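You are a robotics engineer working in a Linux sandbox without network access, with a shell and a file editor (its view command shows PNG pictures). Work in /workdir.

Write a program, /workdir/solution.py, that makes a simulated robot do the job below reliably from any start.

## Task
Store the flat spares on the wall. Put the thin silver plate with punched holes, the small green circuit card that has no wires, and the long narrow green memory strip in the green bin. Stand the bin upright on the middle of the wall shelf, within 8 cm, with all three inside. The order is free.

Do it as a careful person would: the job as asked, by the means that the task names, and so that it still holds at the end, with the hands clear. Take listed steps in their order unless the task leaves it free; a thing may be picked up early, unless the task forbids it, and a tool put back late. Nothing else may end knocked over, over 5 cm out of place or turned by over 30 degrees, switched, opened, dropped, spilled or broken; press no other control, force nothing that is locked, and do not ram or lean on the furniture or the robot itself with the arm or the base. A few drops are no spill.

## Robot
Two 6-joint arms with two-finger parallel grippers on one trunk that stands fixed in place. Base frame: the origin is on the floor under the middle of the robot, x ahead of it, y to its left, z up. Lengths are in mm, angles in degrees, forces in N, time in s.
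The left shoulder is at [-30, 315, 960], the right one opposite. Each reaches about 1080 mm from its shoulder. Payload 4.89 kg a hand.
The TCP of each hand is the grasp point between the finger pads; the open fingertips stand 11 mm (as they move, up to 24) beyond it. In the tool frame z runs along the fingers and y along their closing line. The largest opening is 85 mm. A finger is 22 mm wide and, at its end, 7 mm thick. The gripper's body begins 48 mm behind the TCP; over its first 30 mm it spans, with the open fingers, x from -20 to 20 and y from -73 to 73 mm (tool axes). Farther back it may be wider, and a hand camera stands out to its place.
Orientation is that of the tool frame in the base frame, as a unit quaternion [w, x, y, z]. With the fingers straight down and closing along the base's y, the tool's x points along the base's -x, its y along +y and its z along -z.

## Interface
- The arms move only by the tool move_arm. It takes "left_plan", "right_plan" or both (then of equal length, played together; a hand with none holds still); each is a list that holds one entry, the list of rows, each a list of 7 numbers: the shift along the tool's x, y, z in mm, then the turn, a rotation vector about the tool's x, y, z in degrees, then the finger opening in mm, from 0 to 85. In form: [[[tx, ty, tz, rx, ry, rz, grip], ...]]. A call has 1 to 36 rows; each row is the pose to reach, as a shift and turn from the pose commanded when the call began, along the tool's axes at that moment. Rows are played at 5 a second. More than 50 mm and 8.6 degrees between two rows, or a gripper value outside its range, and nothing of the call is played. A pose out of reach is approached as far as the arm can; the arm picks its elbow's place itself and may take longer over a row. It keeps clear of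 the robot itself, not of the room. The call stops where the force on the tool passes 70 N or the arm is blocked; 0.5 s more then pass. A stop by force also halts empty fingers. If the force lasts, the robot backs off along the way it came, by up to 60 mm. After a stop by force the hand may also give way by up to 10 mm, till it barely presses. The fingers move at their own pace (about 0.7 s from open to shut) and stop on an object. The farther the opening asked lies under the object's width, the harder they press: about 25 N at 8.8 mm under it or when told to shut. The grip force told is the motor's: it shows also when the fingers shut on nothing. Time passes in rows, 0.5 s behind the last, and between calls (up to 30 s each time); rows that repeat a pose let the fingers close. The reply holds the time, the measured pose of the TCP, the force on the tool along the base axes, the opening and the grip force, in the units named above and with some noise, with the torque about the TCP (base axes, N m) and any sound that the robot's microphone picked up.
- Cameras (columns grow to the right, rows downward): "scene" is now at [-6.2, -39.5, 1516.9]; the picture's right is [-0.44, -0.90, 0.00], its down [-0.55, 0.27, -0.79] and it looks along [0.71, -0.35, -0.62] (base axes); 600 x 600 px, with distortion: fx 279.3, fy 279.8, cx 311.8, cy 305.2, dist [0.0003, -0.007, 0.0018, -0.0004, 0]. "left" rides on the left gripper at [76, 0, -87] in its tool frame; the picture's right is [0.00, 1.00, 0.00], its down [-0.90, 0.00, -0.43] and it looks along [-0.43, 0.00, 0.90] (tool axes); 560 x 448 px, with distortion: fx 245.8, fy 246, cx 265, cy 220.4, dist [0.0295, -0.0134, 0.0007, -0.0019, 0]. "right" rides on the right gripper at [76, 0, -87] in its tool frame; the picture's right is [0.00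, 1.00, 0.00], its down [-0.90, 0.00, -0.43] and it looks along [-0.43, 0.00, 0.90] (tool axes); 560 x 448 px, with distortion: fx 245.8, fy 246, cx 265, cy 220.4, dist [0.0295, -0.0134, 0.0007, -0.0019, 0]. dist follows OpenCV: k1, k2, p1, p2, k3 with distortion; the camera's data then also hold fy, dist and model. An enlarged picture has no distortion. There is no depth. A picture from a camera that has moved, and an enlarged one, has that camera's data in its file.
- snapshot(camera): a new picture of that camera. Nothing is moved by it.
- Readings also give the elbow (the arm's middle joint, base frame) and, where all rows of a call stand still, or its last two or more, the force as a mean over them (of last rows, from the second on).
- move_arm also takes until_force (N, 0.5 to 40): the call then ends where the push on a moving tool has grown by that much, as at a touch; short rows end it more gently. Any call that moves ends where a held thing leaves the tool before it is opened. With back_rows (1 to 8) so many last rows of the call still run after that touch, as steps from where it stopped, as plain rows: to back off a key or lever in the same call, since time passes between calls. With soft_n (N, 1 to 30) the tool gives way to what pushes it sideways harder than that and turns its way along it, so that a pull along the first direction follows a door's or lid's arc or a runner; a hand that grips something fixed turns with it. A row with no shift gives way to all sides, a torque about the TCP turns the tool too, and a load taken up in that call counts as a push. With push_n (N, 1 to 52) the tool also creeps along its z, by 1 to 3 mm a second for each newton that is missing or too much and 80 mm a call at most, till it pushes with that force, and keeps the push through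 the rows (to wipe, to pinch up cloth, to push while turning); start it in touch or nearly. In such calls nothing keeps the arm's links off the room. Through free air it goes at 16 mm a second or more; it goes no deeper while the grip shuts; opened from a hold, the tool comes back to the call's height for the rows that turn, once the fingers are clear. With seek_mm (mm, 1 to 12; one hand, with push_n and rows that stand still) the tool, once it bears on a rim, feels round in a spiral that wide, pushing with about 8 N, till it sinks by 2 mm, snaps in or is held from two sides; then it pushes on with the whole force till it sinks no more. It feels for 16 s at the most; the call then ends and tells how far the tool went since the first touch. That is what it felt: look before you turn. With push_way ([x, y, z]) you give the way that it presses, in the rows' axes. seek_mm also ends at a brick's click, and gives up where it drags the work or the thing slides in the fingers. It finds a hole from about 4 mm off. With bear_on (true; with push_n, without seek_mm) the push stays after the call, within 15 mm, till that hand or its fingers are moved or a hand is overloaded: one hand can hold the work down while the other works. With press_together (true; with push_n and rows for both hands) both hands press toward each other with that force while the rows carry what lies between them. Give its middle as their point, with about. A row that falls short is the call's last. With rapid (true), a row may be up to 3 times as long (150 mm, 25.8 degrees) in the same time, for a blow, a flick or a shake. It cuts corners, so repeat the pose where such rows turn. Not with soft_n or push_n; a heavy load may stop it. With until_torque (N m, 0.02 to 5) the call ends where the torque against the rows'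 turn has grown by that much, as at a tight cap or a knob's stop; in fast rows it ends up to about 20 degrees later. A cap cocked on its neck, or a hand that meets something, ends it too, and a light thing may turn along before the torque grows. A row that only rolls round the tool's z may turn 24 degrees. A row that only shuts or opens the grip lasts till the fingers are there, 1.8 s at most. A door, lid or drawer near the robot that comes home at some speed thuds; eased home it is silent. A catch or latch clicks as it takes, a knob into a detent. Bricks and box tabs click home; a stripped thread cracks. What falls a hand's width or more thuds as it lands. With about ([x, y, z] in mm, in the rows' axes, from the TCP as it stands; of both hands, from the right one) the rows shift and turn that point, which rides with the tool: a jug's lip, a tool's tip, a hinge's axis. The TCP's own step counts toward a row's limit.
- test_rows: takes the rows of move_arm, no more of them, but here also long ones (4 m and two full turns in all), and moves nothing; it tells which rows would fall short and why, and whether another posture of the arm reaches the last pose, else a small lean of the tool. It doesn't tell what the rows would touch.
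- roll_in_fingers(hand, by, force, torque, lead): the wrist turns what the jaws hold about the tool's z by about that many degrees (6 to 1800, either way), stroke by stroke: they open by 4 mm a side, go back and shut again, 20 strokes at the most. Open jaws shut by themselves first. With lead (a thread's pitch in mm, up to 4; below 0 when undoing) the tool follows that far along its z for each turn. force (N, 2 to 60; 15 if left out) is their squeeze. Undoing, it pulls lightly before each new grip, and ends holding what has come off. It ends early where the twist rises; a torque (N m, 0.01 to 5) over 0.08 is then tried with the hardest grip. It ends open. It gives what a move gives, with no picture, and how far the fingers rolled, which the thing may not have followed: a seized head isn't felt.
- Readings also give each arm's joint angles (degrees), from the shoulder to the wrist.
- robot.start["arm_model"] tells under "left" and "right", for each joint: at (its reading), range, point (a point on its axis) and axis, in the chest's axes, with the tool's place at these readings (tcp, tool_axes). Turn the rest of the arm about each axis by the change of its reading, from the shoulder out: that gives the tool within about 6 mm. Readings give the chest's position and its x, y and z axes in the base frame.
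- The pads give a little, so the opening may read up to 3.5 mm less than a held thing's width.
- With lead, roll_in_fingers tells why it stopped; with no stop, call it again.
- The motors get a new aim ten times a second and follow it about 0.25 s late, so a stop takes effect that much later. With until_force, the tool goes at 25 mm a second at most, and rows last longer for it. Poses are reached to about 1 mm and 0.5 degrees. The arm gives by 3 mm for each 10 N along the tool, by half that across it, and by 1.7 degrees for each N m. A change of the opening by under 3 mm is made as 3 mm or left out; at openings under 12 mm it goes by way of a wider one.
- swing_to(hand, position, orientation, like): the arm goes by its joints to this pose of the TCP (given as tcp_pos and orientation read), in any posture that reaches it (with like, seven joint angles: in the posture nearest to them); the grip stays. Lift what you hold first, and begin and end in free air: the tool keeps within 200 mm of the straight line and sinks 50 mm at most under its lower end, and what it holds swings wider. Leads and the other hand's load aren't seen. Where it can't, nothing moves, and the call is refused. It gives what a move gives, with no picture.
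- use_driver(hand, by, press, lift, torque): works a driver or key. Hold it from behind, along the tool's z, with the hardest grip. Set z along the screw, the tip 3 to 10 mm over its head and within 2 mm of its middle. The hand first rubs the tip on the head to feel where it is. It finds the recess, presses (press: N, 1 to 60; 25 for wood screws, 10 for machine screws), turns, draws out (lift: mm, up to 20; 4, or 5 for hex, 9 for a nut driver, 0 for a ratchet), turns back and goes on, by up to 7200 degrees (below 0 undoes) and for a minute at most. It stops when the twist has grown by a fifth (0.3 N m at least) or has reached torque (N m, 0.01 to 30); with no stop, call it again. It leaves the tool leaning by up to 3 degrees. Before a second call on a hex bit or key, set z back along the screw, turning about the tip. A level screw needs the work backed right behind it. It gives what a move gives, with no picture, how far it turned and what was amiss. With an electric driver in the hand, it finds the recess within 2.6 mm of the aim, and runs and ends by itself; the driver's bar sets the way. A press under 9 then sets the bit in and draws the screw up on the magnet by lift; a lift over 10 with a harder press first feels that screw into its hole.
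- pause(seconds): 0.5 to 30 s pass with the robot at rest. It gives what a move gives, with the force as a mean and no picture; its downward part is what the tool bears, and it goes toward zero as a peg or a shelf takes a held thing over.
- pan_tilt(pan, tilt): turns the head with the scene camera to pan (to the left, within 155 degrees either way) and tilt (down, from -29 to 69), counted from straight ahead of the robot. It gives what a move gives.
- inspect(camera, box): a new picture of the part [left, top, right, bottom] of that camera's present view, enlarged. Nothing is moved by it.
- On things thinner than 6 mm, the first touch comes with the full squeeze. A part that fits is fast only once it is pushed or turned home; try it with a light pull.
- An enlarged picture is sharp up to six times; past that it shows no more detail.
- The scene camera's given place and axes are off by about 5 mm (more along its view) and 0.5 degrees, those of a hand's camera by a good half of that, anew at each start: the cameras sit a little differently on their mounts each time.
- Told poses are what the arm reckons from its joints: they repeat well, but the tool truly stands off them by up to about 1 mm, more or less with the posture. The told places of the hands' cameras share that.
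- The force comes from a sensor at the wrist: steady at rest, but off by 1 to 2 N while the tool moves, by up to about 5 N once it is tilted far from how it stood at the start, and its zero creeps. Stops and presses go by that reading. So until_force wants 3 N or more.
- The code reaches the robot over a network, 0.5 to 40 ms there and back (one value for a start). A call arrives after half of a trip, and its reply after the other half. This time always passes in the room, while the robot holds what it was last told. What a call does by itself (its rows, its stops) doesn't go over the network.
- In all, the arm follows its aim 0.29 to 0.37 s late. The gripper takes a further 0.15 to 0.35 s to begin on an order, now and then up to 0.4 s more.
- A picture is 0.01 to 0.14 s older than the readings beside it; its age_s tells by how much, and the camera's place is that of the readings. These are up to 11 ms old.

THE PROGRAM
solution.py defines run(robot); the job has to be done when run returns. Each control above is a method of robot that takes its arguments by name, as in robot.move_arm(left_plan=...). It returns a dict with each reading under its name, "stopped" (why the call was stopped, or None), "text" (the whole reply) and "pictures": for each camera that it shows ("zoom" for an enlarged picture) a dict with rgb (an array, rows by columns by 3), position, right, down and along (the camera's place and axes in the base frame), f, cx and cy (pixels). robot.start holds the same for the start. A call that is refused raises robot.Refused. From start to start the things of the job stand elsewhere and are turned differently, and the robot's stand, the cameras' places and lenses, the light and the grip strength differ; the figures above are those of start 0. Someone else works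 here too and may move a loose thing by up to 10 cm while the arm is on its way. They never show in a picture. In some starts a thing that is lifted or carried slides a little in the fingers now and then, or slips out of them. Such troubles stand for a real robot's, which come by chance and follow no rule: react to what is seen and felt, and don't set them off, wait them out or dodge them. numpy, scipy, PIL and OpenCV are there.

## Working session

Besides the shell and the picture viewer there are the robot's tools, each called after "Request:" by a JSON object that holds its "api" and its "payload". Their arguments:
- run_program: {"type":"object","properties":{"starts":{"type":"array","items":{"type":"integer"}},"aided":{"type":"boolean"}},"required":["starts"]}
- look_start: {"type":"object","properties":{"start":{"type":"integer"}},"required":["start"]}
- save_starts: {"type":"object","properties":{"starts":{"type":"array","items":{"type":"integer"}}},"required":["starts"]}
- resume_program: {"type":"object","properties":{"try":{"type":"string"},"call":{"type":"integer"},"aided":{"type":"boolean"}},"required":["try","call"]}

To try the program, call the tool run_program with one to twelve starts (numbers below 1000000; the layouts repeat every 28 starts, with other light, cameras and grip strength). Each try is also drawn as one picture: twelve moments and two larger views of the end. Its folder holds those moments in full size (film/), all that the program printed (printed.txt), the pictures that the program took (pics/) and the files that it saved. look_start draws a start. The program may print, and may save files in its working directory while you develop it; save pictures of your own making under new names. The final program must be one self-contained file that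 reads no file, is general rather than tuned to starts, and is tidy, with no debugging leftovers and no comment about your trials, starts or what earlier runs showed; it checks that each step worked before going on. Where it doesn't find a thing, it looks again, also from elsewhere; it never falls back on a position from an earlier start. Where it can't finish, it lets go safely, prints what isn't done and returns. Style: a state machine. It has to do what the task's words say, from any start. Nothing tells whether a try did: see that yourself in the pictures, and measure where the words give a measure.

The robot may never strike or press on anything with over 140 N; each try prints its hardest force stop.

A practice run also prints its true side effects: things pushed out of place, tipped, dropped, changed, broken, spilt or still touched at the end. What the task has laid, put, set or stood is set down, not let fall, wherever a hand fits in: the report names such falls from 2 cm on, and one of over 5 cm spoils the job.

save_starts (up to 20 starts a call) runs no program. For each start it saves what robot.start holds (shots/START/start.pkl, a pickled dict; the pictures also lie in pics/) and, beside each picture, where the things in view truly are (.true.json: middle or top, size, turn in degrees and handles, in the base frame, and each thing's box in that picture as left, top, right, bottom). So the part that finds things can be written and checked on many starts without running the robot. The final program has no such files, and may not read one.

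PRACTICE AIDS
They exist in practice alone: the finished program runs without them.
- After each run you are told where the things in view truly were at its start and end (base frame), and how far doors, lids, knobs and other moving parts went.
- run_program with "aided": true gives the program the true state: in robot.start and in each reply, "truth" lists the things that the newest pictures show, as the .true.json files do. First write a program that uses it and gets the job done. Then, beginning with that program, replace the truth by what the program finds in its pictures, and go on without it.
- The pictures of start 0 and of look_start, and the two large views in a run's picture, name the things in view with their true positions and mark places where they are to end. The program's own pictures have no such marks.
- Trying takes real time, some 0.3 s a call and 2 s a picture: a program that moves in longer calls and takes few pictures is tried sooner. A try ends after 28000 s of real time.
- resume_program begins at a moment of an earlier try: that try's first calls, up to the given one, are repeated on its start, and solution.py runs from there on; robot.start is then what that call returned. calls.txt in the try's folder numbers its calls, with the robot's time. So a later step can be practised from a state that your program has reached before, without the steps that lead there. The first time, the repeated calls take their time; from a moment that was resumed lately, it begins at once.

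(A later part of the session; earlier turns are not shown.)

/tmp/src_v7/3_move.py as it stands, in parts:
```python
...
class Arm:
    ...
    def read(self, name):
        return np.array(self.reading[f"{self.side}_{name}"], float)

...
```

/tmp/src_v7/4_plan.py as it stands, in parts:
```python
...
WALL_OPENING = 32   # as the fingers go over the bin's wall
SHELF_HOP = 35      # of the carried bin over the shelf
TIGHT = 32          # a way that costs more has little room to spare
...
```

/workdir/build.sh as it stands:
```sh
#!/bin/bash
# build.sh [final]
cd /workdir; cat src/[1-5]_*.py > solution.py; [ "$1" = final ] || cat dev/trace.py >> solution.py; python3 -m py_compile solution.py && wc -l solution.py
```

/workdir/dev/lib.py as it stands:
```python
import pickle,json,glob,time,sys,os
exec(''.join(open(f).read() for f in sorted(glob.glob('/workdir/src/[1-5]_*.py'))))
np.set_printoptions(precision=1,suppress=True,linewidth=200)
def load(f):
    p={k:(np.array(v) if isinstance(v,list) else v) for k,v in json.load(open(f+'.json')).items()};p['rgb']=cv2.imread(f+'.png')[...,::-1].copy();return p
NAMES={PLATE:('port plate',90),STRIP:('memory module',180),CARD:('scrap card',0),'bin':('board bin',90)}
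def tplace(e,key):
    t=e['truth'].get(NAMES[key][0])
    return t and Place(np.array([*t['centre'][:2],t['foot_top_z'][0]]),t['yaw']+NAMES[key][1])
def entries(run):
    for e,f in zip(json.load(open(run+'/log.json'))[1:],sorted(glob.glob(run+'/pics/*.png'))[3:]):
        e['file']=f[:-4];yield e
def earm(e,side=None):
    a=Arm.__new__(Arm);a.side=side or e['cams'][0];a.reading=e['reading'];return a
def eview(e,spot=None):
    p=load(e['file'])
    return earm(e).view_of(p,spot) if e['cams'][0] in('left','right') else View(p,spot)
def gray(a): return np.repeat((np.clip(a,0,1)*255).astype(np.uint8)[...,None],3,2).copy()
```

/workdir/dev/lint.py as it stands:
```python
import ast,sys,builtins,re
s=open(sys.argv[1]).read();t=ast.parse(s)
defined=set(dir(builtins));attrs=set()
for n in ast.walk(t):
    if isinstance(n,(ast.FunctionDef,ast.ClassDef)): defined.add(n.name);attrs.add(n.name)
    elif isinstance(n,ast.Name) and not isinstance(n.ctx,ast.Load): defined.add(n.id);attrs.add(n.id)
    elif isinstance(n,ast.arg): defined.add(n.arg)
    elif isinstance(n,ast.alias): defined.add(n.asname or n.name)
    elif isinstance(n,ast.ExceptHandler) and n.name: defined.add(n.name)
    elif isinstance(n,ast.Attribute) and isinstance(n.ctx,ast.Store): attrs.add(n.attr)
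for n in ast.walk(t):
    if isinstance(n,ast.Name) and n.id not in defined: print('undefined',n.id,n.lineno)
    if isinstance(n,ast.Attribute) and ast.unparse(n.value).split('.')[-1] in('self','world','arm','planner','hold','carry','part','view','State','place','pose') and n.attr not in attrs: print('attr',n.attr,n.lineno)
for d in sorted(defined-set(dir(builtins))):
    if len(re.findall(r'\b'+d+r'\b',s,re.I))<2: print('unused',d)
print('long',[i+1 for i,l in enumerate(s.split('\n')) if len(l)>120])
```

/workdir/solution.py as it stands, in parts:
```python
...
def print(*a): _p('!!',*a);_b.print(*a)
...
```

View /tmp/ends.png

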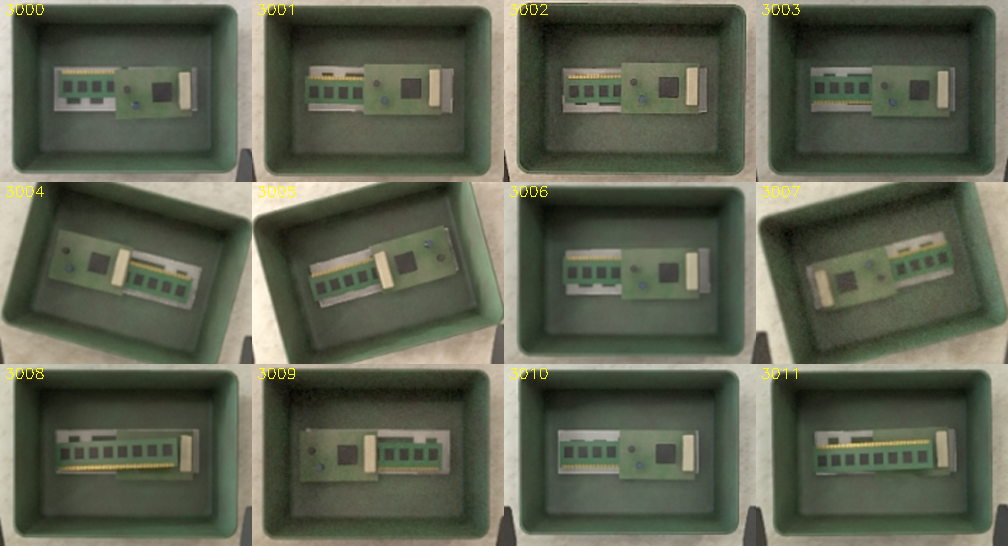

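View /workdir/runs/031_start3008/film.png

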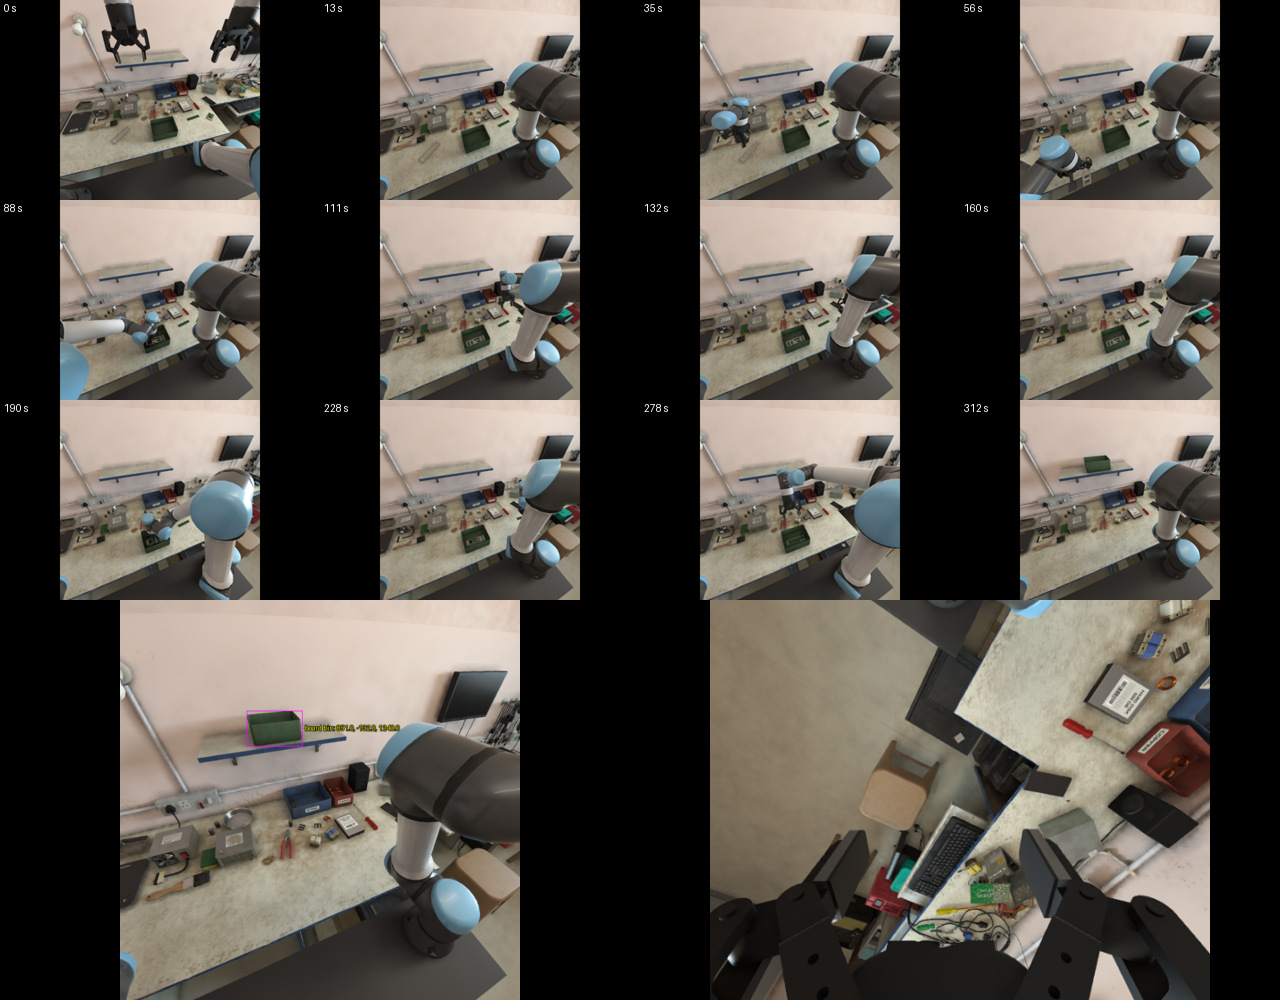

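```bash
cd /workdir && cat > dev/resume_peek.py <<'EOF'

def run(robot):
    r=robot.snapshot(camera='right')
    for t in (r.get('truth') or []):
        if t['name'] in ('port plate','memory module','scrap card','board bin'): _b.print(t)
EOF
./build.sh && cat dev/resume_peek.py >> solution.py
```

```text
1755 solution.py
```

Request:
{"api": "resume_program", "payload": {"try": "031_start3008", "call": 136, "aided": true}}

```text
start 3008: the program ran to its end; ended at 305 s after 1 calls; force stops 0; side effects: none; picture: runs/032_start3008/film.png
truly, at the start (base frame, mm): port plate middle [426.0, 232.0, 761.0], turned 40.0 degrees; board bin middle [380.0, -120.0, 802.0], turned 0.0 degrees; scrap card middle [419.0, -599.0, 766.0], turned -53.0 degrees; memory module middle [446.0, -430.0, 761.0], turned 97.0 degrees; parts shelf top [850.0, -130.0, 1198.0], turned -90.0 degrees
truly, at the end (base frame, mm): port plate middle [880.0, -146.0, 1203.0], turned 15.0 degrees; board bin middle [851.0, -132.0, 1240.0], turned 0.0 degrees; scrap card middle [886.0, -118.0, 1211.0], turned -75.0 degrees; memory module middle [908.0, -162.0, 1215.0], turned 90.0 degrees
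truly, parts that move: supply rocker switch turns from -11 (shut) to 11 (open) degrees: -11 at the start, -11 to -11 on the way, -11 at the end; ctrl key slides from 0 (shut) to 4 (open) mm: -0 at the start, -0 to -0 on the way, -0 at the end; shift key slides from 0 (shut) to 4 (open) mm: -0 at the start, -0 to -0 on the way, -0 at the end; caps key slides from 0 (shut) to 4 (open) mm: -0 at the start, -0 to -0 on the way, -0 at the end; sys key slides from 0 (shut) to 4 (open) mm: -0 at the start, -0 to -0 on the way, -0 at the end; tab key slides from 0 (shut) to 4 (open) mm: -0 at the start, -0 to -0 on the way, -0 at the end; tick key slides from 0 (shut) to 4 (open) mm: -0 at the start, -0 to -0 on the way, -0 at the end; a key slides from 0 (shut) to 4 (open) mm: -0 at the start, -0 to -0 on the way, -0 at the end
{'name': 'port plate', 'centre': [880.0, -146.0, 1203.0], 'size': [48.0, 158.0, 3.0], 'yaw': 15.0, 'tilt': 0, 'foot_top_z': [1202.0, 1205.0]}
{'name': 'board bin', 'centre': [851.0, -132.0, 1240.0], 'size': [150.0, 200.0, 85.0], 'yaw': 0.0, 'tilt': 0, 'foot_top_z': [1198.0, 1283.0]}
{'name': 'scrap card', 'centre': [886.0, -118.0, 1211.0], 'size': [85.0, 55.0, 13.0], 'yaw': -75.0, 'tilt': 0, 'foot_top_z': [1205.0, 1218.0]}
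{'name': 'memory module', 'centre': [908.0, -162.0, 1215.0], 'size': [133.0, 30.0, 2.0], 'yaw': 90.0, 'tilt': 9, 'foot_top_z': [1203.0, 1227.0]}
```

Request:
{"api": "resume_program", "payload": {"try": "031_start3008", "call": 131, "aided": true}}

```text
start 3008: the program ran to its end; ended at 291 s after 1 calls; force stops 0; side effects: board bin is still touched; picture: runs/033_start3008/film.png
truly, at the start (base frame, mm): port plate middle [426.0, 232.0, 761.0], turned 40.0 degrees; board bin middle [380.0, -120.0, 802.0], turned 0.0 degrees; scrap card middle [419.0, -599.0, 766.0], turned -53.0 degrees; memory module middle [446.0, -430.0, 761.0], turned 97.0 degrees; parts shelf top [850.0, -130.0, 1198.0], turned -90.0 degrees
truly, at the end (base frame, mm): port plate middle [407.0, -134.0, 1234.0], turned 15.0 degrees; board bin middle [379.0, -120.0, 1272.0], turned 0.0 degrees; scrap card middle [413.0, -107.0, 1242.0], turned -75.0 degrees; memory module middle [436.0, -151.0, 1245.0], turned 90.0 degrees
truly, parts that move: supply rocker switch turns from -11 (shut) to 11 (open) degrees: -11 at the start, -11 to -11 on the way, -11 at the end; ctrl key slides from 0 (shut) to 4 (open) mm: -0 at the start, -0 to -0 on the way, -0 at the end; shift key slides from 0 (shut) to 4 (open) mm: -0 at the start, -0 to -0 on the way, -0 at the end; caps key slides from 0 (shut) to 4 (open) mm: -0 at the start, -0 to -0 on the way, -0 at the end; sys key slides from 0 (shut) to 4 (open) mm: -0 at the start, -0 to -0 on the way, -0 at the end; tab key slides from 0 (shut) to 4 (open) mm: -0 at the start, -0 to -0 on the way, -0 at the end; tick key slides from 0 (shut) to 4 (open) mm: -0 at the start, -0 to -0 on the way, -0 at the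 end; a key slides from 0 (shut) to 4 (open) mm: -0 at the start, -0 to -0 on the way, -0 at the end
{'name': 'port plate', 'centre': [407.0, -134.0, 1234.0], 'size': [48.0, 158.0, 3.0], 'yaw': 15.0, 'tilt': 2, 'foot_top_z': [1230.0, 1237.0]}
{'name': 'board bin', 'centre': [379.0, -121.0, 1272.0], 'size': [150.0, 200.0, 85.0], 'yaw': 0.0, 'tilt': 2, 'foot_top_z': [1226.0, 1318.0]}
{'name': 'scrap card', 'centre': [413.0, -107.0, 1242.0], 'size': [85.0, 55.0, 13.0], 'yaw': -75.0, 'tilt': 2, 'foot_top_z': [1234.0, 1250.0]}
{'name': 'memory module', 'centre': [436.0, -151.0, 1245.0], 'size': [133.0, 30.0, 2.0], 'yaw': 90.0, 'tilt': 10, 'foot_top_z': [1231.0, 1258.0]}
```

Request:
{"api": "resume_program", "payload": {"try": "031_start3008", "call": 133, "aided": true}}

```text
start 3008: the program ran to its end; ended at 297 s after 1 calls; force stops 0; side effects: board bin is still touched; picture: runs/034_start3008/film.png
truly, at the start (base frame, mm): port plate middle [426.0, 232.0, 761.0], turned 40.0 degrees; board bin middle [380.0, -120.0, 802.0], turned 0.0 degrees; scrap card middle [419.0, -599.0, 766.0], turned -53.0 degrees; memory module middle [446.0, -430.0, 761.0], turned 97.0 degrees; parts shelf top [850.0, -130.0, 1198.0], turned -90.0 degrees
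truly, at the end (base frame, mm): board bin middle [851.0, -131.0, 1259.0], turned 0.0 degrees
{'name': 'port plate', 'centre': [878.0, -145.0, 1221.0], 'size': [48.0, 158.0, 3.0], 'yaw': 15.0, 'tilt': 2, 'foot_top_z': [1218.0, 1225.0]}
{'name': 'board bin', 'centre': [851.0, -131.0, 1259.0], 'size': [150.0, 200.0, 85.0], 'yaw': 0.0, 'tilt': 2, 'foot_top_z': [1214.0, 1305.0]}
{'name': 'scrap card', 'centre': [884.0, -118.0, 1229.0], 'size': [85.0, 55.0, 13.0], 'yaw': -75.0, 'tilt': 2, 'foot_top_z': [1221.0, 1237.0]}
{'name': 'memory module', 'centre': [907.0, -162.0, 1232.0], 'size': [133.0, 30.0, 2.0], 'yaw': 90.0, 'tilt': 10, 'foot_top_z': [1219.0, 1245.0]}
```

Request:
{"api": "resume_program", "payload": {"try": "031_start3008", "call": 130, "aided": true}}

```text
start 3008: the program ran to its end; ended at 287 s after 1 calls; force stops 0; side effects: board bin is still touched; picture: runs/035_start3008/film.png
truly, at the start (base frame, mm): port plate middle [426.0, 232.0, 761.0], turned 40.0 degrees; board bin middle [380.0, -120.0, 802.0], turned 0.0 degrees; scrap card middle [419.0, -599.0, 766.0], turned -53.0 degrees; memory module middle [446.0, -430.0, 761.0], turned 97.0 degrees; parts shelf top [850.0, -130.0, 1198.0], turned -90.0 degrees
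truly, at the end (base frame, mm): port plate middle [378.0, -120.0, 765.0], turned 1.0 degrees; board bin middle [380.0, -121.0, 802.0], turned 0.0 degrees; scrap card middle [382.0, -89.0, 773.0], turned -90.0 degrees; memory module middle [381.0, -133.0, 778.0], turned 93.0 degrees; parts shelf top [850.0, -130.0, 1198.0], turned -90.0 degrees; pliers middle [604.0, -78.0, 768.0], turned -15.0 degrees; choke core middle [556.0, -197.0, 778.0], turned -125.0 degrees; copper coil middle [566.0, -189.0, 778.0], turned -125.0 degrees; copper coil middle [552.0, -210.0, 778.0], turned -125.0 degrees; thumb screw middle [592.0, 200.0, 849.0], turned -90.0 degrees; copper coil middle [565.0, -279.0, 778.0], turned -70.0 degrees; supply hood middle [650.0, 150.0, 804.0], turned -90.0 degrees; dead supply board middle [645.0, 150.0, 792.0], turned -90.0 degrees; choke core middle [565.0, -292.0, 778.0], turned -70.0 degrees; dead power supply middle [645.0, 150.0, 801.0], turned -90.0 degrees; steel yoke middle [594.0, -281.0, 778.0], turned -70.0 degrees
truly, parts that move: supply rocker switch turns from -11 (shut) to 11 (open) degrees: -11 at the start, -11 to -11 on the way, -11 at the end; ctrl key slides from 0 (shut) to 4 (open) mm: -0 at the start, -0 to -0 on the way, -0 at the end; shift key slides from 0 (shut) to 4 (open) mm: -0 at the start, -0 to -0 on the way, -0 at the end; caps key slides from 0 (shut) to 4 (open) mm: -0 at the start, -0 to -0 on the way, -0 at the end; sys key slides from 0 (shut) to 4 (open) mm: -0 at the start, -0 to -0 on the way, -0 at the end; tab key slides from 0 (shut) to 4 (open) mm: -0 at the start, -0 to -0 on the way, -0 at the end; tick key slides from 0 (shut) to 4 (open) mm: -0 at the start, -0 to -0 on the way, -0 at the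 end; a key slides from 0 (shut) to 4 (open) mm: -0 at the start, -0 to -0 on the way, -0 at the end
{'name': 'port plate', 'centre': [378.0, -120.0, 765.0], 'size': [48.0, 158.0, 3.0], 'yaw': 1.0, 'tilt': 0, 'foot_top_z': [764.0, 767.0]}
{'name': 'board bin', 'centre': [380.0, -121.0, 802.0], 'size': [150.0, 200.0, 85.0], 'yaw': 0.0, 'tilt': 0, 'foot_top_z': [760.0, 845.0]}
{'name': 'scrap card', 'centre': [382.0, -89.0, 773.0], 'size': [85.0, 55.0, 13.0], 'yaw': -90.0, 'tilt': 0, 'foot_top_z': [767.0, 780.0]}
{'name': 'memory module', 'centre': [381.0, -133.0, 778.0], 'size': [133.0, 30.0, 2.0], 'yaw': 93.0, 'tilt': 8, 'foot_top_z': [767.0, 789.0]}
```

```bash
cd /workdir && python3 - <<'EOF'
import glob,re
out=[]
for f in sorted(glob.glob('runs/0[123]*/trace.txt')):
    t=open(f).read()
    if '== stand_bin' not in t: continue
    g=t.split('== grip_bin')[-1].split('==')[0].strip().split('\n')[-1]
    s=t.split('== stand_bin')[-1].split('\n')[1]
    z=lambda l: float(re.search(r'\[[^\]]*, ([\d.]+)\]',l).group(1))
    try: out.append((round(z(s)-z(g)-438,1),f.split('/')[1]))
    except Exception as e: pass
print(len(out));print(sorted(out)[:4]);print(sorted(out)[-14:])
EOF
grep -l "bin slipped" runs/*/printed.txt
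```

```text
129
[(-0.7, '024_start117'), (-0.6, '025_start118'), (-0.5, '027_start2002'), (-0.5, '028_start2014')]
[(8.4, '018_start52'), (8.6, '023_start75'), (8.7, '029_start2023'), (9.5, '020_start27'), (11.0, '031_start3008'), (11.2, '023_start71'), (11.8, '026_start1000'), (12.2, '020_start37'), (12.8, '026_start1005'), (13.4, '028_start2011'), (13.6, '013_start2'), (13.8, '031_start3003'), (21.1, '025_start132'), (22.2, '017_start11')]
runs/023_start77/printed.txt
runs/026_start1000/printed.txt
```

```bash
cd /workdir && cat dev/t_bin.py | head -50; ls dev
```

```text
exec(open('/workdir/dev/lib.py').read())
seen=set()
for s in range(28):
    T={}
    for c in ['scene','left','right']:
        for t in json.load(open(f'/workdir/shots/{s}/pics/000_{c}.true.json'))['things']: T.setdefault(t['name'],t)
    class R: start=pickle.load(open(f'/workdir/shots/{s}/start.pkl','rb'))
    w=World();arms=[Arm(R,'left'),Arm(R,'right')];P=Planner(w,arms);e=dict(truth=T);arms[0].kinematics.keep_off(arms[1].kinematics);arms[1].kinematics.keep_off(arms[0].kinematics)
    w.bench_height=760;b0=tplace(e,'bin');B=Place(b0.at,b0.yaw-180)
    if tuple(b0.at) in seen: continue
    seen.add(tuple(b0.at));w.shelf=arms[0].kinematics.shelf=arms[1].kinematics.shelf=Place(B.to_base((10,475,438)),B.yaw);bad=[]
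    for r,a,t in product((50,100),range(0,360,45),(-12,0,12)):
        w.bin=Place(b0.at+r*heading(a),b0.yaw+t)
        if not any(P.bin_carries()): bad.append((r,a,t))
    print(s,b0.at,bad)
base.py
edit.py
ends.py
ex1.py
ex2.py
ex3.py
ex4.py
ex5.py
ex6.py
kin.py
lib.py
lint.py
mont.py
pat.py
reach.py
resume_card.py
resume_peek.py
t_bin.py
t_binfit.py
t_colour.py
t_inbin.py
t_plan.py
t_see.py
t_shelf.py
trace.py
vis0.py
x_pinch.py
```

```bash
cd /workdir && for h in 35 42; do sed "s/^seen=set()/SHELF_HOP=$h;seen=set()/; s/    print(s,b0.at,bad)/    w.bin=b0;y=min(P.bin_carries(),key=lambda y:y.cost);print(s,b0.at,bad,round(y.cost,1),y.plan.grip.lean,y.arm.side,round(min(map(y.arm.kinematics.slack,y.poses)),1))/" dev/t_bin.py > /tmp/tb$h.py; (python3 /tmp/tb$h.py > /tmp/tb$h.txt &) ; done; sleep 45; cat /tmp/tb35.txt /tmp/tb42.txt
```

```text
0 [ 608. -353.  760.] [] 2.4 -40 right 5.4
1 [ 430. -170.  760.] [] 2.9 -45 right 5.1
2 [ 380. -220.  760.] [] 0.4 -35 right 5.6
9 [ 608. -354.  760.] [] 2.4 -40 right 5.4
12 [ 380. -120.  760.] [] 1.6 -40 right 5.4
17 [430. -70. 760.] [] 1.2 -35 right 4.8
0 [ 608. -353.  760.] [] 2.4 -40 right 5.4
1 [ 430. -170.  760.] [] 3.1 -45 right 4.9
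2 [ 380. -220.  760.] [] 0.4 -35 right 5.6
9 [ 608. -354.  760.] [] 2.4 -40 right 5.4
12 [ 380. -120.  760.] [] 2.7 -40 right 4.3
17 [430. -70. 760.] [] 1.6 -40 right 5.4
```

```bash
cd /workdir && sed -i 's/^SHELF_HOP = 35 /SHELF_HOP = 40 /' src/4_plan.py && for r in 031_start3003 031_start3001; do grep -B5 -A8 "slipped" runs/$r/trace.txt | cut -c1-150; echo; done
```

```text
     25 t60.7 r n2 [257.1, 75.2, 918.2] F[-0.1, 0.0, 0.0] w64.1/0.1
     26 t67.9 r n9 [256.4, 73.1, 762.1] F[0.0, 0.2, 0.5] w64.1/0.0
     27 t69.8 r n3 [256.4, 73.1, 762.2] F[0.3, 0.0, 0.7] w48.0/19.5
== carry_part silver plate cpu 15
     29 t74.6 r n21 [406.7, 76.4, 995.6] F[0.0, 0.2, 0.0] w42.5/0.0 heard: thud stopped in row 21 (right hand): the held thing left the tool; the comm
!! The silver plate slipped out of the fingers.
== find_part silver plate cpu 15
     31 t76.4 r n5 [477.5, 75.8, 1039.4] F[-0.1, -1.1, -1.1] w85.2/0.0
     32 snapshot #6
    fit_bin  [426.1, -176.3, 759.1] yaw 89.9 score 0.97
    fit_bin_outline  [426.0, -177.5, 757.4] yaw 89.9 score 0.97
    find silver plate [447.1, 74.8, 759.1] yaw 179.7 score 0.83
    find silver plate [447.0, 74.6, 759.1] yaw 179.9 score 0.73
== measure_edge silver plate cpu 17
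--
     50 t110.0 r n2 [257.1, 74.3, 919.6] F[0.2, 0.1, -0.4] w64.1/0.1
     51 t117.2 r n9 [256.5, 74.4, 761.8] F[0.0, -0.1, 0.0] w64.1/0.0
     52 t119.2 r n3 [256.5, 74.4, 761.9] F[0.0, -0.3, 0.6] w48.0/18.4
== carry_part silver plate cpu 20
     54 t123.7 r n21 [406.3, 74.2, 972.9] F[-0.2, -0.3, -0.2] w42.5/0.1 heard: thud stopped in row 19 (right hand): the held thing left the tool; the 
!! The silver plate slipped out of the fingers.
== find_part silver plate cpu 20
     56 t125.5 r n5 [476.6, 74.1, 1039.3] F[-0.6, -1.2, -1.4] w85.2/0.1
     57 snapshot #10
    fit_bin  [426.2, -176.4, 759.4] yaw 89.8 score 0.95
    fit_bin_outline  [426.1, -177.3, 758.1] yaw 89.8 score 0.95
    find silver plate [442.8, 73.3, 759.4] yaw 179.2 score 0.86
    find silver plate [442.8, 73.2, 759.4] yaw 179.4 score 0.76
== measure_edge silver plate cpu 22

     110 t232.6 r n2 [390.5, -738.3, 919.9] F[-0.3, 0.2, 0.0] w71.2/0.1
     111 t239.8 r n9 [390.5, -738.3, 761.5] F[-0.3, -0.1, 0.0] w71.2/0.0
     112 t241.6 r n3 [390.5, -738.3, 761.6] F[-0.4, -0.1, 0.2] w54.8/17.8
== carry_part circuit card cpu 29
     114 t245.9 r n21 [443.1, -560.6, 931.1] F[-0.6, 0.0, 0.1] w49.2/0.0 heard: thud stopped in row 19 (right hand): the held thing left the tool; the
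!! The circuit card slipped out of the fingers.
== find_part circuit card cpu 29
     116 t249.2 r n13 [475.8, -529.5, 1040.2] F[-1.1, -1.4, -1.4] w85.2/0.0
     117 snapshot #20
    fit_bin  [429.7, -163.4, 760.1] yaw 89.8 score 0.97
    fit_bin_outline  [429.7, -162.8, 759.5] yaw 89.8 score 0.97
    find circuit card [439.3, -533.7, 760.1] yaw 269.4 score 0.88
    find circuit card [439.8, -535.3, 760.1] yaw 269.2 score 0.75
== measure_edge circuit card cpu 31
```

```bash
cd /workdir && python3 - <<'EOF'
import glob,re,numpy as np
ok={};
for f in sorted(glob.glob('runs/02[0-9]*/trace.txt')+glob.glob('runs/031*/trace.txt')):
    L=open(f).read().split('\n');state='';g=None
    for i,l in enumerate(L):
        if l.startswith('=='): state=' '.join(l.split()[1:4])
        m=re.search(r' t([\d.]+) . n(\d+) \[[^\]]*, ([\d.]+)\].* w([\d.]+)/([\d.]+)',l)
        if not m: continue
        if state.startswith('grip') and float(m[5])>5: g=(float(m[1]),float(m[5]));ok.setdefault(state,[]).append(g[1])
        if 'left the tool' in l and not state.startswith('shift'):
            print(f.split('/')[1],state,'row',re.search(r'row (\d+)',l)[1],'of',m[2],'z',m[3],'after',round(float(m[1])-g[0],1),'grip',g[1])
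for k,v in ok.items(): print(k,len(v),np.percentile(v,(0,10,25,50,75,100)))
EOF
```

```text
020_start27 carry_part memory strip row 7 of 13 z 990.3 after 6.0 grip 17.4
023_start75 carry_part memory strip row 15 of 17 z 947.3 after 3.4 grip 10.8
023_start77 carry_bin cpu 24 row 5 of 17 z 957.6 after 1.4 grip 33.5
024_start125 carry_part memory strip row 15 of 17 z 951.2 after 3.3 grip 12.7
024_start130 carry_part silver plate row 10 of 18 z 846.6 after 2.3 grip 11.1
024_start130 carry_part memory strip row 17 of 17 z 983.2 after 3.7 grip 8.6
025_start128 carry_part circuit card row 13 of 16 z 912.4 after 3.0 grip 18.0
025_start131 carry_part circuit card row 7 of 16 z 804.5 after 1.9 grip 23.5
025_start131 carry_part circuit card row 12 of 16 z 887.0 after 2.8 grip 23.9
026_start1000 carry_bin cpu 25 row 5 of 17 z 969.8 after 1.6 grip 26.0
026_start1002 carry_part memory strip row 17 of 17 z 984.9 after 3.8 grip 26.1
027_start135 carry_part memory strip row 10 of 17 z 858.7 after 2.5 grip 14.5
027_start2006 carry_part memory strip row 10 of 17 z 858.6 after 2.4 grip 16.7
028_start2010 lay_part circuit card row 11 of 24 z 793.7 after 15.9 grip 21.8
028_start2013 carry_part silver plate row 6 of 13 z 999.8 after 5.8 grip 12.5
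029_start16180 carry_part memory strip row 13 of 16 z 938.6 after 3.0 grip 13.7
029_start2024 carry_part circuit card row 14 of 16 z 922.6 after 3.2 grip 20.0
029_start2026 carry_part circuit card row 14 of 16 z 921.2 after 3.1 grip 13.1
029_start2027 carry_part silver plate row 4 of 13 z 1009.7 after 5.5 grip 18.9
031_start3001 carry_part circuit card row 19 of 21 z 931.1 after 4.3 grip 17.8
031_start3003 carry_part silver plate row 21 of 21 z 995.6 after 4.8 grip 19.5
031_start3003 carry_part silver plate row 19 of 21 z 972.9 after 4.5 grip 18.4
grip_part silver plate 109 [10.5 12.8 15.4 18.9 21.6 33.9]
grip_part memory strip 112 [ 8.4   10.71  12.7   15.35  18.625 29.1  ]
grip_part circuit card 109 [10.  13.4 16.  19.4 23.4 35.4]
grip_bin cpu 26 4 [19.6   20.17  21.025 26.25  31.3   32.2  ]
grip_bin cpu 29 3 [16.6  16.82 17.15 17.7  19.05 20.4 ]
grip_bin cpu 25 9 [18.6  21.24 22.1  27.4  28.5  40.3 ]
grip_bin cpu 34 4 [16.5   23.13  33.075 38.75  39.375 40.8  ]
grip_bin cpu 23 8 [24.9   28.4   30.5   34.75  36.025 38.4  ]
grip_bin cpu 27 6 [19.   21.4  25.9  32.55 34.85 36.6 ]
grip_bin cpu 31 7 [19.1  22.94 25.6  27.9  34.8  38.2 ]
grip_bin cpu 41 4 [25.6   26.41  27.625 31.85  36.55  40.   ]
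grip_bin cpu 35 7 [16.2  18.78 20.95 23.   28.   37.3 ]
grip_bin cpu 20 1 [31.1 31.1 31.1 31.1 31.1 31.1]
grip_bin cpu 22 4 [20.3  20.78 21.5  23.05 25.   27.4 ]
grip_bin cpu 64 1 [17.9 17.9 17.9 17.9 17.9 17.9]
grip_bin cpu 24 4 [16.5   19.11  23.025 29.35  34.725 38.4  ]
grip_bin cpu 40 3 [18.8  20.6  23.3  27.8  30.65 33.5 ]
grip_bin cpu 33 4 [29.3   30.47  32.225 34.9   37.15  38.8  ]
grip_bin cpu 32 5 [19.9  21.82 24.7  37.1  39.2  40.6 ]
grip_bin cpu 45 1 [21.7 21.7 21.7 21.7 21.7 21.7]
grip_bin cpu 43 2 [35.   35.24 35.6  36.2  36.8  37.4 ]
grip_bin cpu 51 2 [17.7 19.3 21.7 25.7 29.7 33.7]
grip_bin cpu 36 7 [19.9  23.32 26.15 28.3  31.7  32.7 ]
grip_bin cpu 30 5 [24.3  28.66 35.2  37.3  39.   39.6 ]
grip_bin cpu 37 5 [18.6  21.36 25.5  27.5  28.2  31.6 ]
grip_bin cpu 177 1 [36.1 36.1 36.1 36.1 36.1 36.1]
grip_bin cpu 28 3 [23.1  24.1  25.6  28.1  31.85 35.6 ]
grip_bin cpu 21 1 [30.5 30.5 30.5 30.5 30.5 30.5]
grip_bin cpu 109 1 [29.5 29.5 29.5 29.5 29.5 29.5]
grip_bin cpu 136 1 [22.2 22.2 22.2 22.2 22.2 22.2]
grip_bin cpu 44 1 [35.3 35.3 35.3 35.3 35.3 35.3]
grip_bin cpu 39 1 [24.8 24.8 24.8 24.8 24.8 24.8]
```

```bash
cd /workdir && ./build.sh final && python3 dev/lint.py solution.py; grep -n "SHELF_HOP =" solution.py; grep -n -i "open(\|truth\|pickle\|debug\|trial\b" solution.py
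```

```text
1690 solution.py
long []
774:SHELF_HOP = 40      # of the carried bin over the shelf
357:        place = climb(lambda trial: match(trial, band), place, (band / 2, band / 2, rise, band / 4, 0, 0))
```

Request:
{"api": "run_program", "payload": {"starts": [3012,3013,3014,3015,3016,3017,3018,3019,3020,3021,3022,3023]}}

```text
start 3012: the program ran to its end; ended at 393 s after 187 calls; force stops 0; side effects: none; picture: runs/036_start3012/film.png
truly, at the start (base frame, mm): port plate middle [380.0, -19.0, 761.0], turned 156.0 degrees; board bin middle [380.0, -220.0, 802.0], turned 0.0 degrees; scrap card middle [273.0, -581.0, 766.0], turned 21.0 degrees; memory module middle [455.0, -475.0, 761.0], turned 124.0 degrees; parts shelf top [850.0, -230.0, 1198.0], turned -90.0 degrees
truly, at the end (base frame, mm): port plate middle [846.0, -227.0, 1203.0], turned 0.0 degrees; board bin middle [846.0, -234.0, 1240.0], turned 0.0 degrees; scrap card middle [849.0, -202.0, 1214.0], turned -90.0 degrees; memory module middle [850.0, -247.0, 1206.0], turned 90.0 degrees
truly, parts that move: supply rocker switch turns from -11 (shut) to 11 (open) degrees: -11 at the start, -11 to -11 on the way, -11 at the end; ctrl key slides from 0 (shut) to 4 (open) mm: -0 at the start, -0 to -0 on the way, -0 at the end; shift key slides from 0 (shut) to 4 (open) mm: -0 at the start, -0 to -0 on the way, -0 at the end; caps key slides from 0 (shut) to 4 (open) mm: -0 at the start, -0 to -0 on the way, -0 at the end; compact computer power key slides from 0 (shut) to 3 (open) mm: -0 at the start, -0 to -0 on the way, -0 at the end
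The silver plate slipped out of the fingers.
Done: all three spares are in the bin on the shelf.

start 3013: the program ran to its end; ended at 293 s after 134 calls; force stops 0; side effects: none; picture: runs/036_start3013/film.png
truly, at the start (base frame, mm): port plate middle [358.0, 176.0, 761.0], turned 31.0 degrees; board bin middle [430.0, -70.0, 802.0], turned 0.0 degrees; scrap card middle [344.0, -288.0, 766.0], turned -140.0 degrees; memory module middle [455.0, -345.0, 761.0], turned -85.0 degrees; parts shelf top [900.0, -80.0, 1198.0], turned -90.0 degrees
truly, at the end (base frame, mm): port plate middle [897.0, -76.0, 1203.0], turned 0.0 degrees; board bin middle [896.0, -82.0, 1240.0], turned 0.0 degrees; scrap card middle [899.0, -51.0, 1214.0], turned -91.0 degrees; memory module middle [897.0, -96.0, 1206.0], turned -90.0 degrees
truly, parts that move: supply rocker switch turns from -11 (shut) to 11 (open) degrees: -11 at the start, -11 to -11 on the way, -11 at the end; ctrl key slides from 0 (shut) to 4 (open) mm: -0 at the start, -0 to -0 on the way, -0 at the end; shift key slides from 0 (shut) to 4 (open) mm: -0 at the start, -0 to -0 on the way, -0 at the end; caps key slides from 0 (shut) to 4 (open) mm: -0 at the start, -0 to -0 on the way, -0 at the end; sys key slides from 0 (shut) to 4 (open) mm: -0 at the start, -0 to -0 on the way, -0 at the end; tab key slides from 0 (shut) to 4 (open) mm: -0 at the start, -0 to -0 on the way, -0 at the end; tick key slides from 0 (shut) to 4 (open) mm: -0 at the start, -0 to -0 on the way, -0 at the end; compact computer power key slides from 0 (shut) to 3 (open) mm: -0 at the start, -0 to -0 on the way, -0 at the end
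Done: all three spares are in the bin on the shelf.

start 3014: the program ran to its end; ended at 839 s after 405 calls; force stops 0; side effects: none; picture: runs/036_start3014/film.png
truly, at the start (base frame, mm): port plate middle [331.0, 259.0, 761.0], turned 27.0 degrees; board bin middle [380.0, -120.0, 802.0], turned 0.0 degrees; scrap card middle [306.0, -525.0, 766.0], turned 63.0 degrees; memory module middle [288.0, -324.0, 761.0], turned -97.0 degrees; parts shelf top [850.0, -130.0, 1198.0], turned -90.0 degrees
truly, at the end (base frame, mm): port plate middle [844.0, -133.0, 1203.0], turned 179.0 degrees; board bin middle [842.0, -130.0, 1240.0], turned 0.0 degrees; scrap card middle [842.0, -173.0, 1214.0], turned -92.0 degrees; memory module middle [842.0, -126.0, 1206.0], turned 89.0 degrees
truly, parts that move: supply rocker switch turns from -11 (shut) to 11 (open) degrees: -11 at the start, -11 to -11 on the way, -11 at the end; scrap scale tare button slides from 0 (shut) to 2 (open) mm: -0 at the start, -0 to -0 on the way, -0 at the end; supply fan wheel turns from 0 (shut) to 360 (open) degrees: 0 at the start, 0 to 0 on the way, 0 at the end; ctrl key slides from 0 (shut) to 4 (open) mm: -0 at the start, -0 to -0 on the way, -0 at the end; shift key slides from 0 (shut) to 4 (open) mm: -0 at the start, -0 to -0 on the way, -0 at the end; caps key slides from 0 (shut) to 4 (open) mm: -0 at the start, -0 to -0 on the way, -0 at the end; tab key slides from 0 (shut) to 4 (open) mm: -0 at the start, -0 to -0 on the way, -0 at the end; compact computer power key slides from 0 (shut) to 3 (open) mm: -0 at the start, -0 to -0 on the way, -0 at the end
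The silver plate slipped out of the fingers.
The memory strip lies where no hand gets at it; it is left for later.
The circuit card slipped out of the fingers.
The circuit card slipped out of the fingers.
The circuit card slipped out of the fingers.
The circuit card has taken too many tries; it is left for later.
The circuit card slipped out of the fingers.
The circuit card slipped out of the fingers.
The circuit card slipped out of the fingers.
Done: all three spares are in the bin on the shelf.

start 3015: the program ran to its end; ended at 315 s after 152 calls; force stops 0; side effects: none; picture: runs/036_start3015/film.png
truly, at the start (base frame, mm): port plate middle [476.0, 52.0, 761.0], turned 51.0 degrees; board bin middle [430.0, -170.0, 802.0], turned 0.0 degrees; scrap card middle [425.0, -594.0, 766.0], turned 163.0 degrees; memory module middle [359.0, -426.0, 761.0], turned -134.0 degrees; parts shelf top [900.0, -180.0, 1198.0], turned -90.0 degrees
truly, at the end (base frame, mm): port plate middle [900.0, -183.0, 1203.0], turned 1.0 degrees; board bin middle [900.0, -185.0, 1240.0], turned 0.0 degrees; scrap card middle [901.0, -155.0, 1211.0], turned -91.0 degrees; memory module middle [901.0, -198.0, 1216.0], turned -89.0 degrees
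truly, parts that move: supply rocker switch turns from -11 (shut) to 11 (open) degrees: -11 at the start, -11 to -11 on the way, -11 at the end; ctrl key slides from 0 (shut) to 4 (open) mm: -0 at the start, -0 to -0 on the way, -0 at the end; shift key slides from 0 (shut) to 4 (open) mm: -0 at the start, -0 to -0 on the way, -0 at the end; caps key slides from 0 (shut) to 4 (open) mm: -0 at the start, -0 to -0 on the way, -0 at the end; tab key slides from 0 (shut) to 4 (open) mm: -0 at the start, -0 to -0 on the way, -0 at the end; compact computer power key slides from 0 (shut) to 3 (open) mm: -0 at the start, -0 to -0 on the way, -0 at the end
The memory strip lies where no hand gets at it; it is left for later.
Done: all three spares are in the bin on the shelf.

start 3016: the program ran to its end; ended at 557 s after 254 calls; force stops 0; side effects: none; picture: runs/036_start3016/film.png
truly, at the start (base frame, mm): port plate middle [397.0, 229.0, 761.0], turned -77.0 degrees; board bin middle [430.0, -170.0, 802.0], turned 0.0 degrees; scrap card middle [498.0, -598.0, 766.0], turned -33.0 degrees; memory module middle [355.0, -410.0, 761.0], turned 149.0 degrees; parts shelf top [900.0, -180.0, 1198.0], turned -90.0 degrees
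truly, at the end (base frame, mm): port plate middle [896.0, -183.0, 1203.0], turned 0.0 degrees; board bin middle [896.0, -179.0, 1240.0], turned 0.0 degrees; scrap card middle [899.0, -136.0, 1214.0], turned 91.0 degrees; memory module middle [898.0, -186.0, 1206.0], turned 90.0 degrees
truly, parts that move: supply rocker switch turns from -11 (shut) to 11 (open) degrees: -11 at the start, -11 to -11 on the way, -11 at the end; scrap scale tare button slides from 0 (shut) to 2 (open) mm: -0 at the start, -0 to -0 on the way, -0 at the end; supply fan wheel turns from 0 (shut) to 360 (open) degrees: 0 at the start, 0 to 0 on the way, 0 at the end
The circuit card has taken too many tries; it is left for later.
The circuit card slipped out of the fingers.
Done: all three spares are in the bin on the shelf.

start 3017: the program ran to its end; ended at 319 s after 139 calls; force stops 0; side effects: none; picture: runs/036_start3017/film.png
truly, at the start (base frame, mm): port plate middle [410.0, 215.0, 761.0], turned -131.0 degrees; board bin middle [430.0, -170.0, 802.0], turned 0.0 degrees; scrap card middle [352.0, -502.0, 766.0], turned 34.0 degrees; memory module middle [493.0, -524.0, 761.0], turned 62.0 degrees; parts shelf top [900.0, -180.0, 1198.0], turned -90.0 degrees
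truly, at the end (base frame, mm): port plate middle [899.0, -180.0, 1203.0], turned -179.0 degrees; board bin middle [898.0, -184.0, 1240.0], turned 0.0 degrees; scrap card middle [897.0, -223.0, 1214.0], turned -98.0 degrees; memory module middle [901.0, -178.0, 1206.0], turned 91.0 degrees
truly, parts that move: supply rocker switch turns from -11 (shut) to 11 (open) degrees: -11 at the start, -11 to -11 on the way, -11 at the end; scrap scale tare button slides from 0 (shut) to 2 (open) mm: -0 at the start, -0 to -0 on the way, -0 at the end; compact computer power key slides from 0 (shut) to 3 (open) mm: -0 at the start, -0 to -0 on the way, -0 at the end
The circuit card slipped out of the fingers.
Done: all three spares are in the bin on the shelf.

start 3018: the program ran to its end; ended at 293 s after 133 calls; force stops 0; side effects: none; picture: runs/036_start3018/film.png
truly, at the start (base frame, mm): port plate middle [363.0, 217.0, 761.0], turned 46.0 degrees; board bin middle [380.0, -120.0, 802.0], turned 0.0 degrees; scrap card middle [295.0, -557.0, 766.0], turned 68.0 degrees; memory module middle [345.0, -386.0, 761.0], turned 146.0 degrees; parts shelf top [850.0, -130.0, 1198.0], turned -90.0 degrees
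truly, at the end (base frame, mm): port plate middle [845.0, -126.0, 1203.0], turned 0.0 degrees; board bin middle [845.0, -131.0, 1240.0], turned 0.0 degrees; scrap card middle [848.0, -99.0, 1214.0], turned -89.0 degrees; memory module middle [848.0, -145.0, 1206.0], turned 89.0 degrees; parts shelf top [850.0, -130.0, 1198.0], turned -90.0 degrees
truly, parts that move: supply rocker switch turns from -11 (shut) to 11 (open) degrees: -11 at the start, -11 to -11 on the way, -11 at the end; scrap scale tare button slides from 0 (shut) to 2 (open) mm: -0 at the start, -0 to -0 on the way, -0 at the end; ctrl key slides from 0 (shut) to 4 (open) mm: -0 at the start, -0 to -0 on the way, -0 at the end; shift key slides from 0 (shut) to 4 (open) mm: -0 at the start, -0 to -0 on the way, -0 at the end; caps key slides from 0 (shut) to 4 (open) mm: -0 at the start, -0 to -0 on the way, -0 at the end; tab key slides from 0 (shut) to 4 (open) mm: -0 at the start, -0 to -0 on the way, -0 at the end; tick key slides from 0 (shut) to 4 (open) mm: -0 at the start, -0 to -0 on the way, -0 at the end; compact computer power key slides from 0 (shut) to 3 (open) mm: -0 at the start, -0 to -0 on the way, -0 at the end
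Done: all three spares are in the bin on the shelf.

start 3019: the program ran to its end; ended at 382 s after 183 calls; force stops 0; side effects: none; picture: runs/036_start3019/film.png
truly, at the start (base frame, mm): port plate middle [420.0, 236.0, 761.0], turned 17.0 degrees; board bin middle [430.0, -170.0, 802.0], turned 0.0 degrees; scrap card middle [318.0, -561.0, 766.0], turned -180.0 degrees; memory module middle [505.0, -476.0, 761.0], turned -104.0 degrees; parts shelf top [900.0, -180.0, 1198.0], turned -90.0 degrees
truly, at the end (base frame, mm): port plate middle [894.0, -177.0, 1203.0], turned -1.0 degrees; board bin middle [894.0, -178.0, 1240.0], turned 0.0 degrees; scrap card middle [896.0, -139.0, 1214.0], turned 90.0 degrees; memory module middle [891.0, -192.0, 1206.0], turned -90.0 degrees
truly, parts that move: supply rocker switch turns from -11 (shut) to 11 (open) degrees: -11 at the start, -11 to -11 on the way, -11 at the end; supply fan wheel turns from 0 (shut) to 360 (open) degrees: 0 at the start, 0 to 0 on the way, 0 at the end; scrap scale tare button slides from 0 (shut) to 2 (open) mm: -0 at the start, -0 to -0 on the way, -0 at the end
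The memory strip slipped out of the fingers.
Done: all three spares are in the bin on the shelf.

start 3020: the program ran to its end; ended at 433 s after 201 calls; force stops 0; side effects: none; picture: runs/036_start3020/film.png
truly, at the start (base frame, mm): port plate middle [775.0, -86.0, 761.0], turned -120.0 degrees; board bin middle [608.0, -353.0, 802.0], turned -45.0 degrees; scrap card middle [453.0, -471.0, 766.0], turned -109.0 degrees; memory module middle [380.0, -414.0, 761.0], turned -137.0 degrees; parts shelf top [934.0, -693.0, 1198.0], turned -135.0 degrees
truly, at the end (base frame, mm): port plate middle [932.0, -700.0, 1203.0], turned -46.0 degrees; board bin middle [933.0, -699.0, 1240.0], turned -46.0 degrees; scrap card middle [958.0, -677.0, 1211.0], turned -136.0 degrees; memory module middle [925.0, -708.0, 1216.0], turned -135.0 degrees; parts shelf top [934.0, -693.0, 1198.0], turned -135.0 degrees
truly, parts that move: ctrl key slides from 0 (shut) to 4 (open) mm: -0 at the start, -0 to -0 on the way, -0 at the end; shift key slides from 0 (shut) to 4 (open) mm: -0 at the start, -0 to -0 on the way, -0 at the end; caps key slides from 0 (shut) to 4 (open) mm: -0 at the start, -0 to -0 on the way, -0 at the end; tab key slides from 0 (shut) to 4 (open) mm: -0 at the start, -0 to -0 on the way, -0 at the end; sys key slides from 0 (shut) to 4 (open) mm: -0 at the start, -0 to -0 on the way, -0 at the end; tick key slides from 0 (shut) to 4 (open) mm: -0 at the start, -0 to -0 on the way, -0 at the end; compact computer power key slides from 0 (shut) to 3 (open) mm: -0 at the start, -0 to -0 on the way, -0 at the end
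The memory strip lies where no hand gets at it; it is left for later.
Done: all three spares are in the bin on the shelf.

start 3021: the program ran to its end; ended at 407 s after 197 calls; force stops 0; side effects: none; picture: runs/036_start3021/film.png
truly, at the start (base frame, mm): port plate middle [469.0, 72.0, 761.0], turned -123.0 degrees; board bin middle [380.0, -120.0, 802.0], turned 0.0 degrees; scrap card middle [456.0, -327.0, 766.0], turned 169.0 degrees; memory module middle [296.0, -319.0, 761.0], turned 112.0 degrees; parts shelf top [850.0, -130.0, 1198.0], turned -90.0 degrees
truly, at the end (base frame, mm): port plate middle [845.0, -132.0, 1203.0], turned 0.0 degrees; board bin middle [846.0, -130.0, 1240.0], turned 1.0 degrees; scrap card middle [844.0, -97.0, 1214.0], turned -90.0 degrees; memory module middle [844.0, -142.0, 1206.0], turned 91.0 degrees
truly, parts that move: supply rocker switch turns from -11 (shut) to 11 (open) degrees: -11 at the start, -11 to -11 on the way, -11 at the end; esc key slides from 0 (shut) to 4 (open) mm: -0 at the start, -0 to -0 on the way, -0 at the end; ctrl key slides from 0 (shut) to 4 (open) mm: -0 at the start, -0 to -0 on the way, -0 at the end; shift key slides from 0 (shut) to 4 (open) mm: -0 at the start, -0 to -0 on the way, -0 at the end; caps key slides from 0 (shut) to 4 (open) mm: -0 at the start, -0 to -0 on the way, -0 at the end; sys key slides from 0 (shut) to 4 (open) mm: -0 at the start, -0 to -0 on the way, -0 at the end; tab key slides from 0 (shut) to 4 (open) mm: -0 at the start, -0 to -0 on the way, -0 at the end; tick key slides from 0 (shut) to 4 (open) mm: -0 at the start, -0 to -0 on the way, -0 at the end
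The silver plate slipped out of the fingers.
The silver plate slipped out of the fingers.
Done: all three spares are in the bin on the shelf.

start 3022: the program ran to its end; ended at 371 s after 170 calls; force stops 0; side effects: none; picture: runs/036_start3022/film.png
truly, at the start (base frame, mm): port plate middle [340.0, 212.0, 761.0], turned 61.0 degrees; board bin middle [380.0, -120.0, 802.0], turned 0.0 degrees; scrap card middle [451.0, -463.0, 766.0], turned -14.0 degrees; memory module middle [352.0, -343.0, 761.0], turned 172.0 degrees; parts shelf top [850.0, -130.0, 1198.0], turned -90.0 degrees
truly, at the end (base frame, mm): port plate middle [890.0, -146.0, 1203.0], turned -177.0 degrees; board bin middle [848.0, -130.0, 1240.0], turned -1.0 degrees; scrap card middle [890.0, -159.0, 1214.0], turned -92.0 degrees; memory module middle [901.0, -158.0, 1206.0], turned 92.0 degrees
truly, parts that move: supply rocker switch turns from -11 (shut) to 11 (open) degrees: -11 at the start, -11 to -11 on the way, -11 at the end; compact computer power key slides from 0 (shut) to 3 (open) mm: -0 at the start, -0 to -0 on the way, -0 at the end
The circuit card slipped out of the fingers.
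Done: all three spares are in the bin on the shelf.

start 3023: the program ran to its end; ended at 343 s after 163 calls; force stops 0; side effects: none; picture: runs/036_start3023/film.png
truly, at the start (base frame, mm): port plate middle [423.0, 122.0, 761.0], turned 80.0 degrees; board bin middle [380.0, -120.0, 802.0], turned 0.0 degrees; scrap card middle [428.0, -467.0, 766.0], turned 154.0 degrees; memory module middle [362.0, -360.0, 761.0], turned -54.0 degrees; parts shelf top [850.0, -130.0, 1198.0], turned -90.0 degrees
truly, at the end (base frame, mm): port plate middle [851.0, -131.0, 1203.0], turned 1.0 degrees; board bin middle [851.0, -132.0, 1240.0], turned 0.0 degrees; scrap card middle [850.0, -101.0, 1211.0], turned -90.0 degrees; memory module middle [851.0, -144.0, 1216.0], turned -87.0 degrees
truly, parts that move: supply rocker switch turns from -11 (shut) to 11 (open) degrees: -11 at the start, -11 to -11 on the way, -11 at the end; compact computer power key slides from 0 (shut) to 3 (open) mm: -0 at the start, -0 to -0 on the way, -0 at the end
The memory strip lies where no hand gets at it; it is left for later.
Done: all three spares are in the bin on the shelf.
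```

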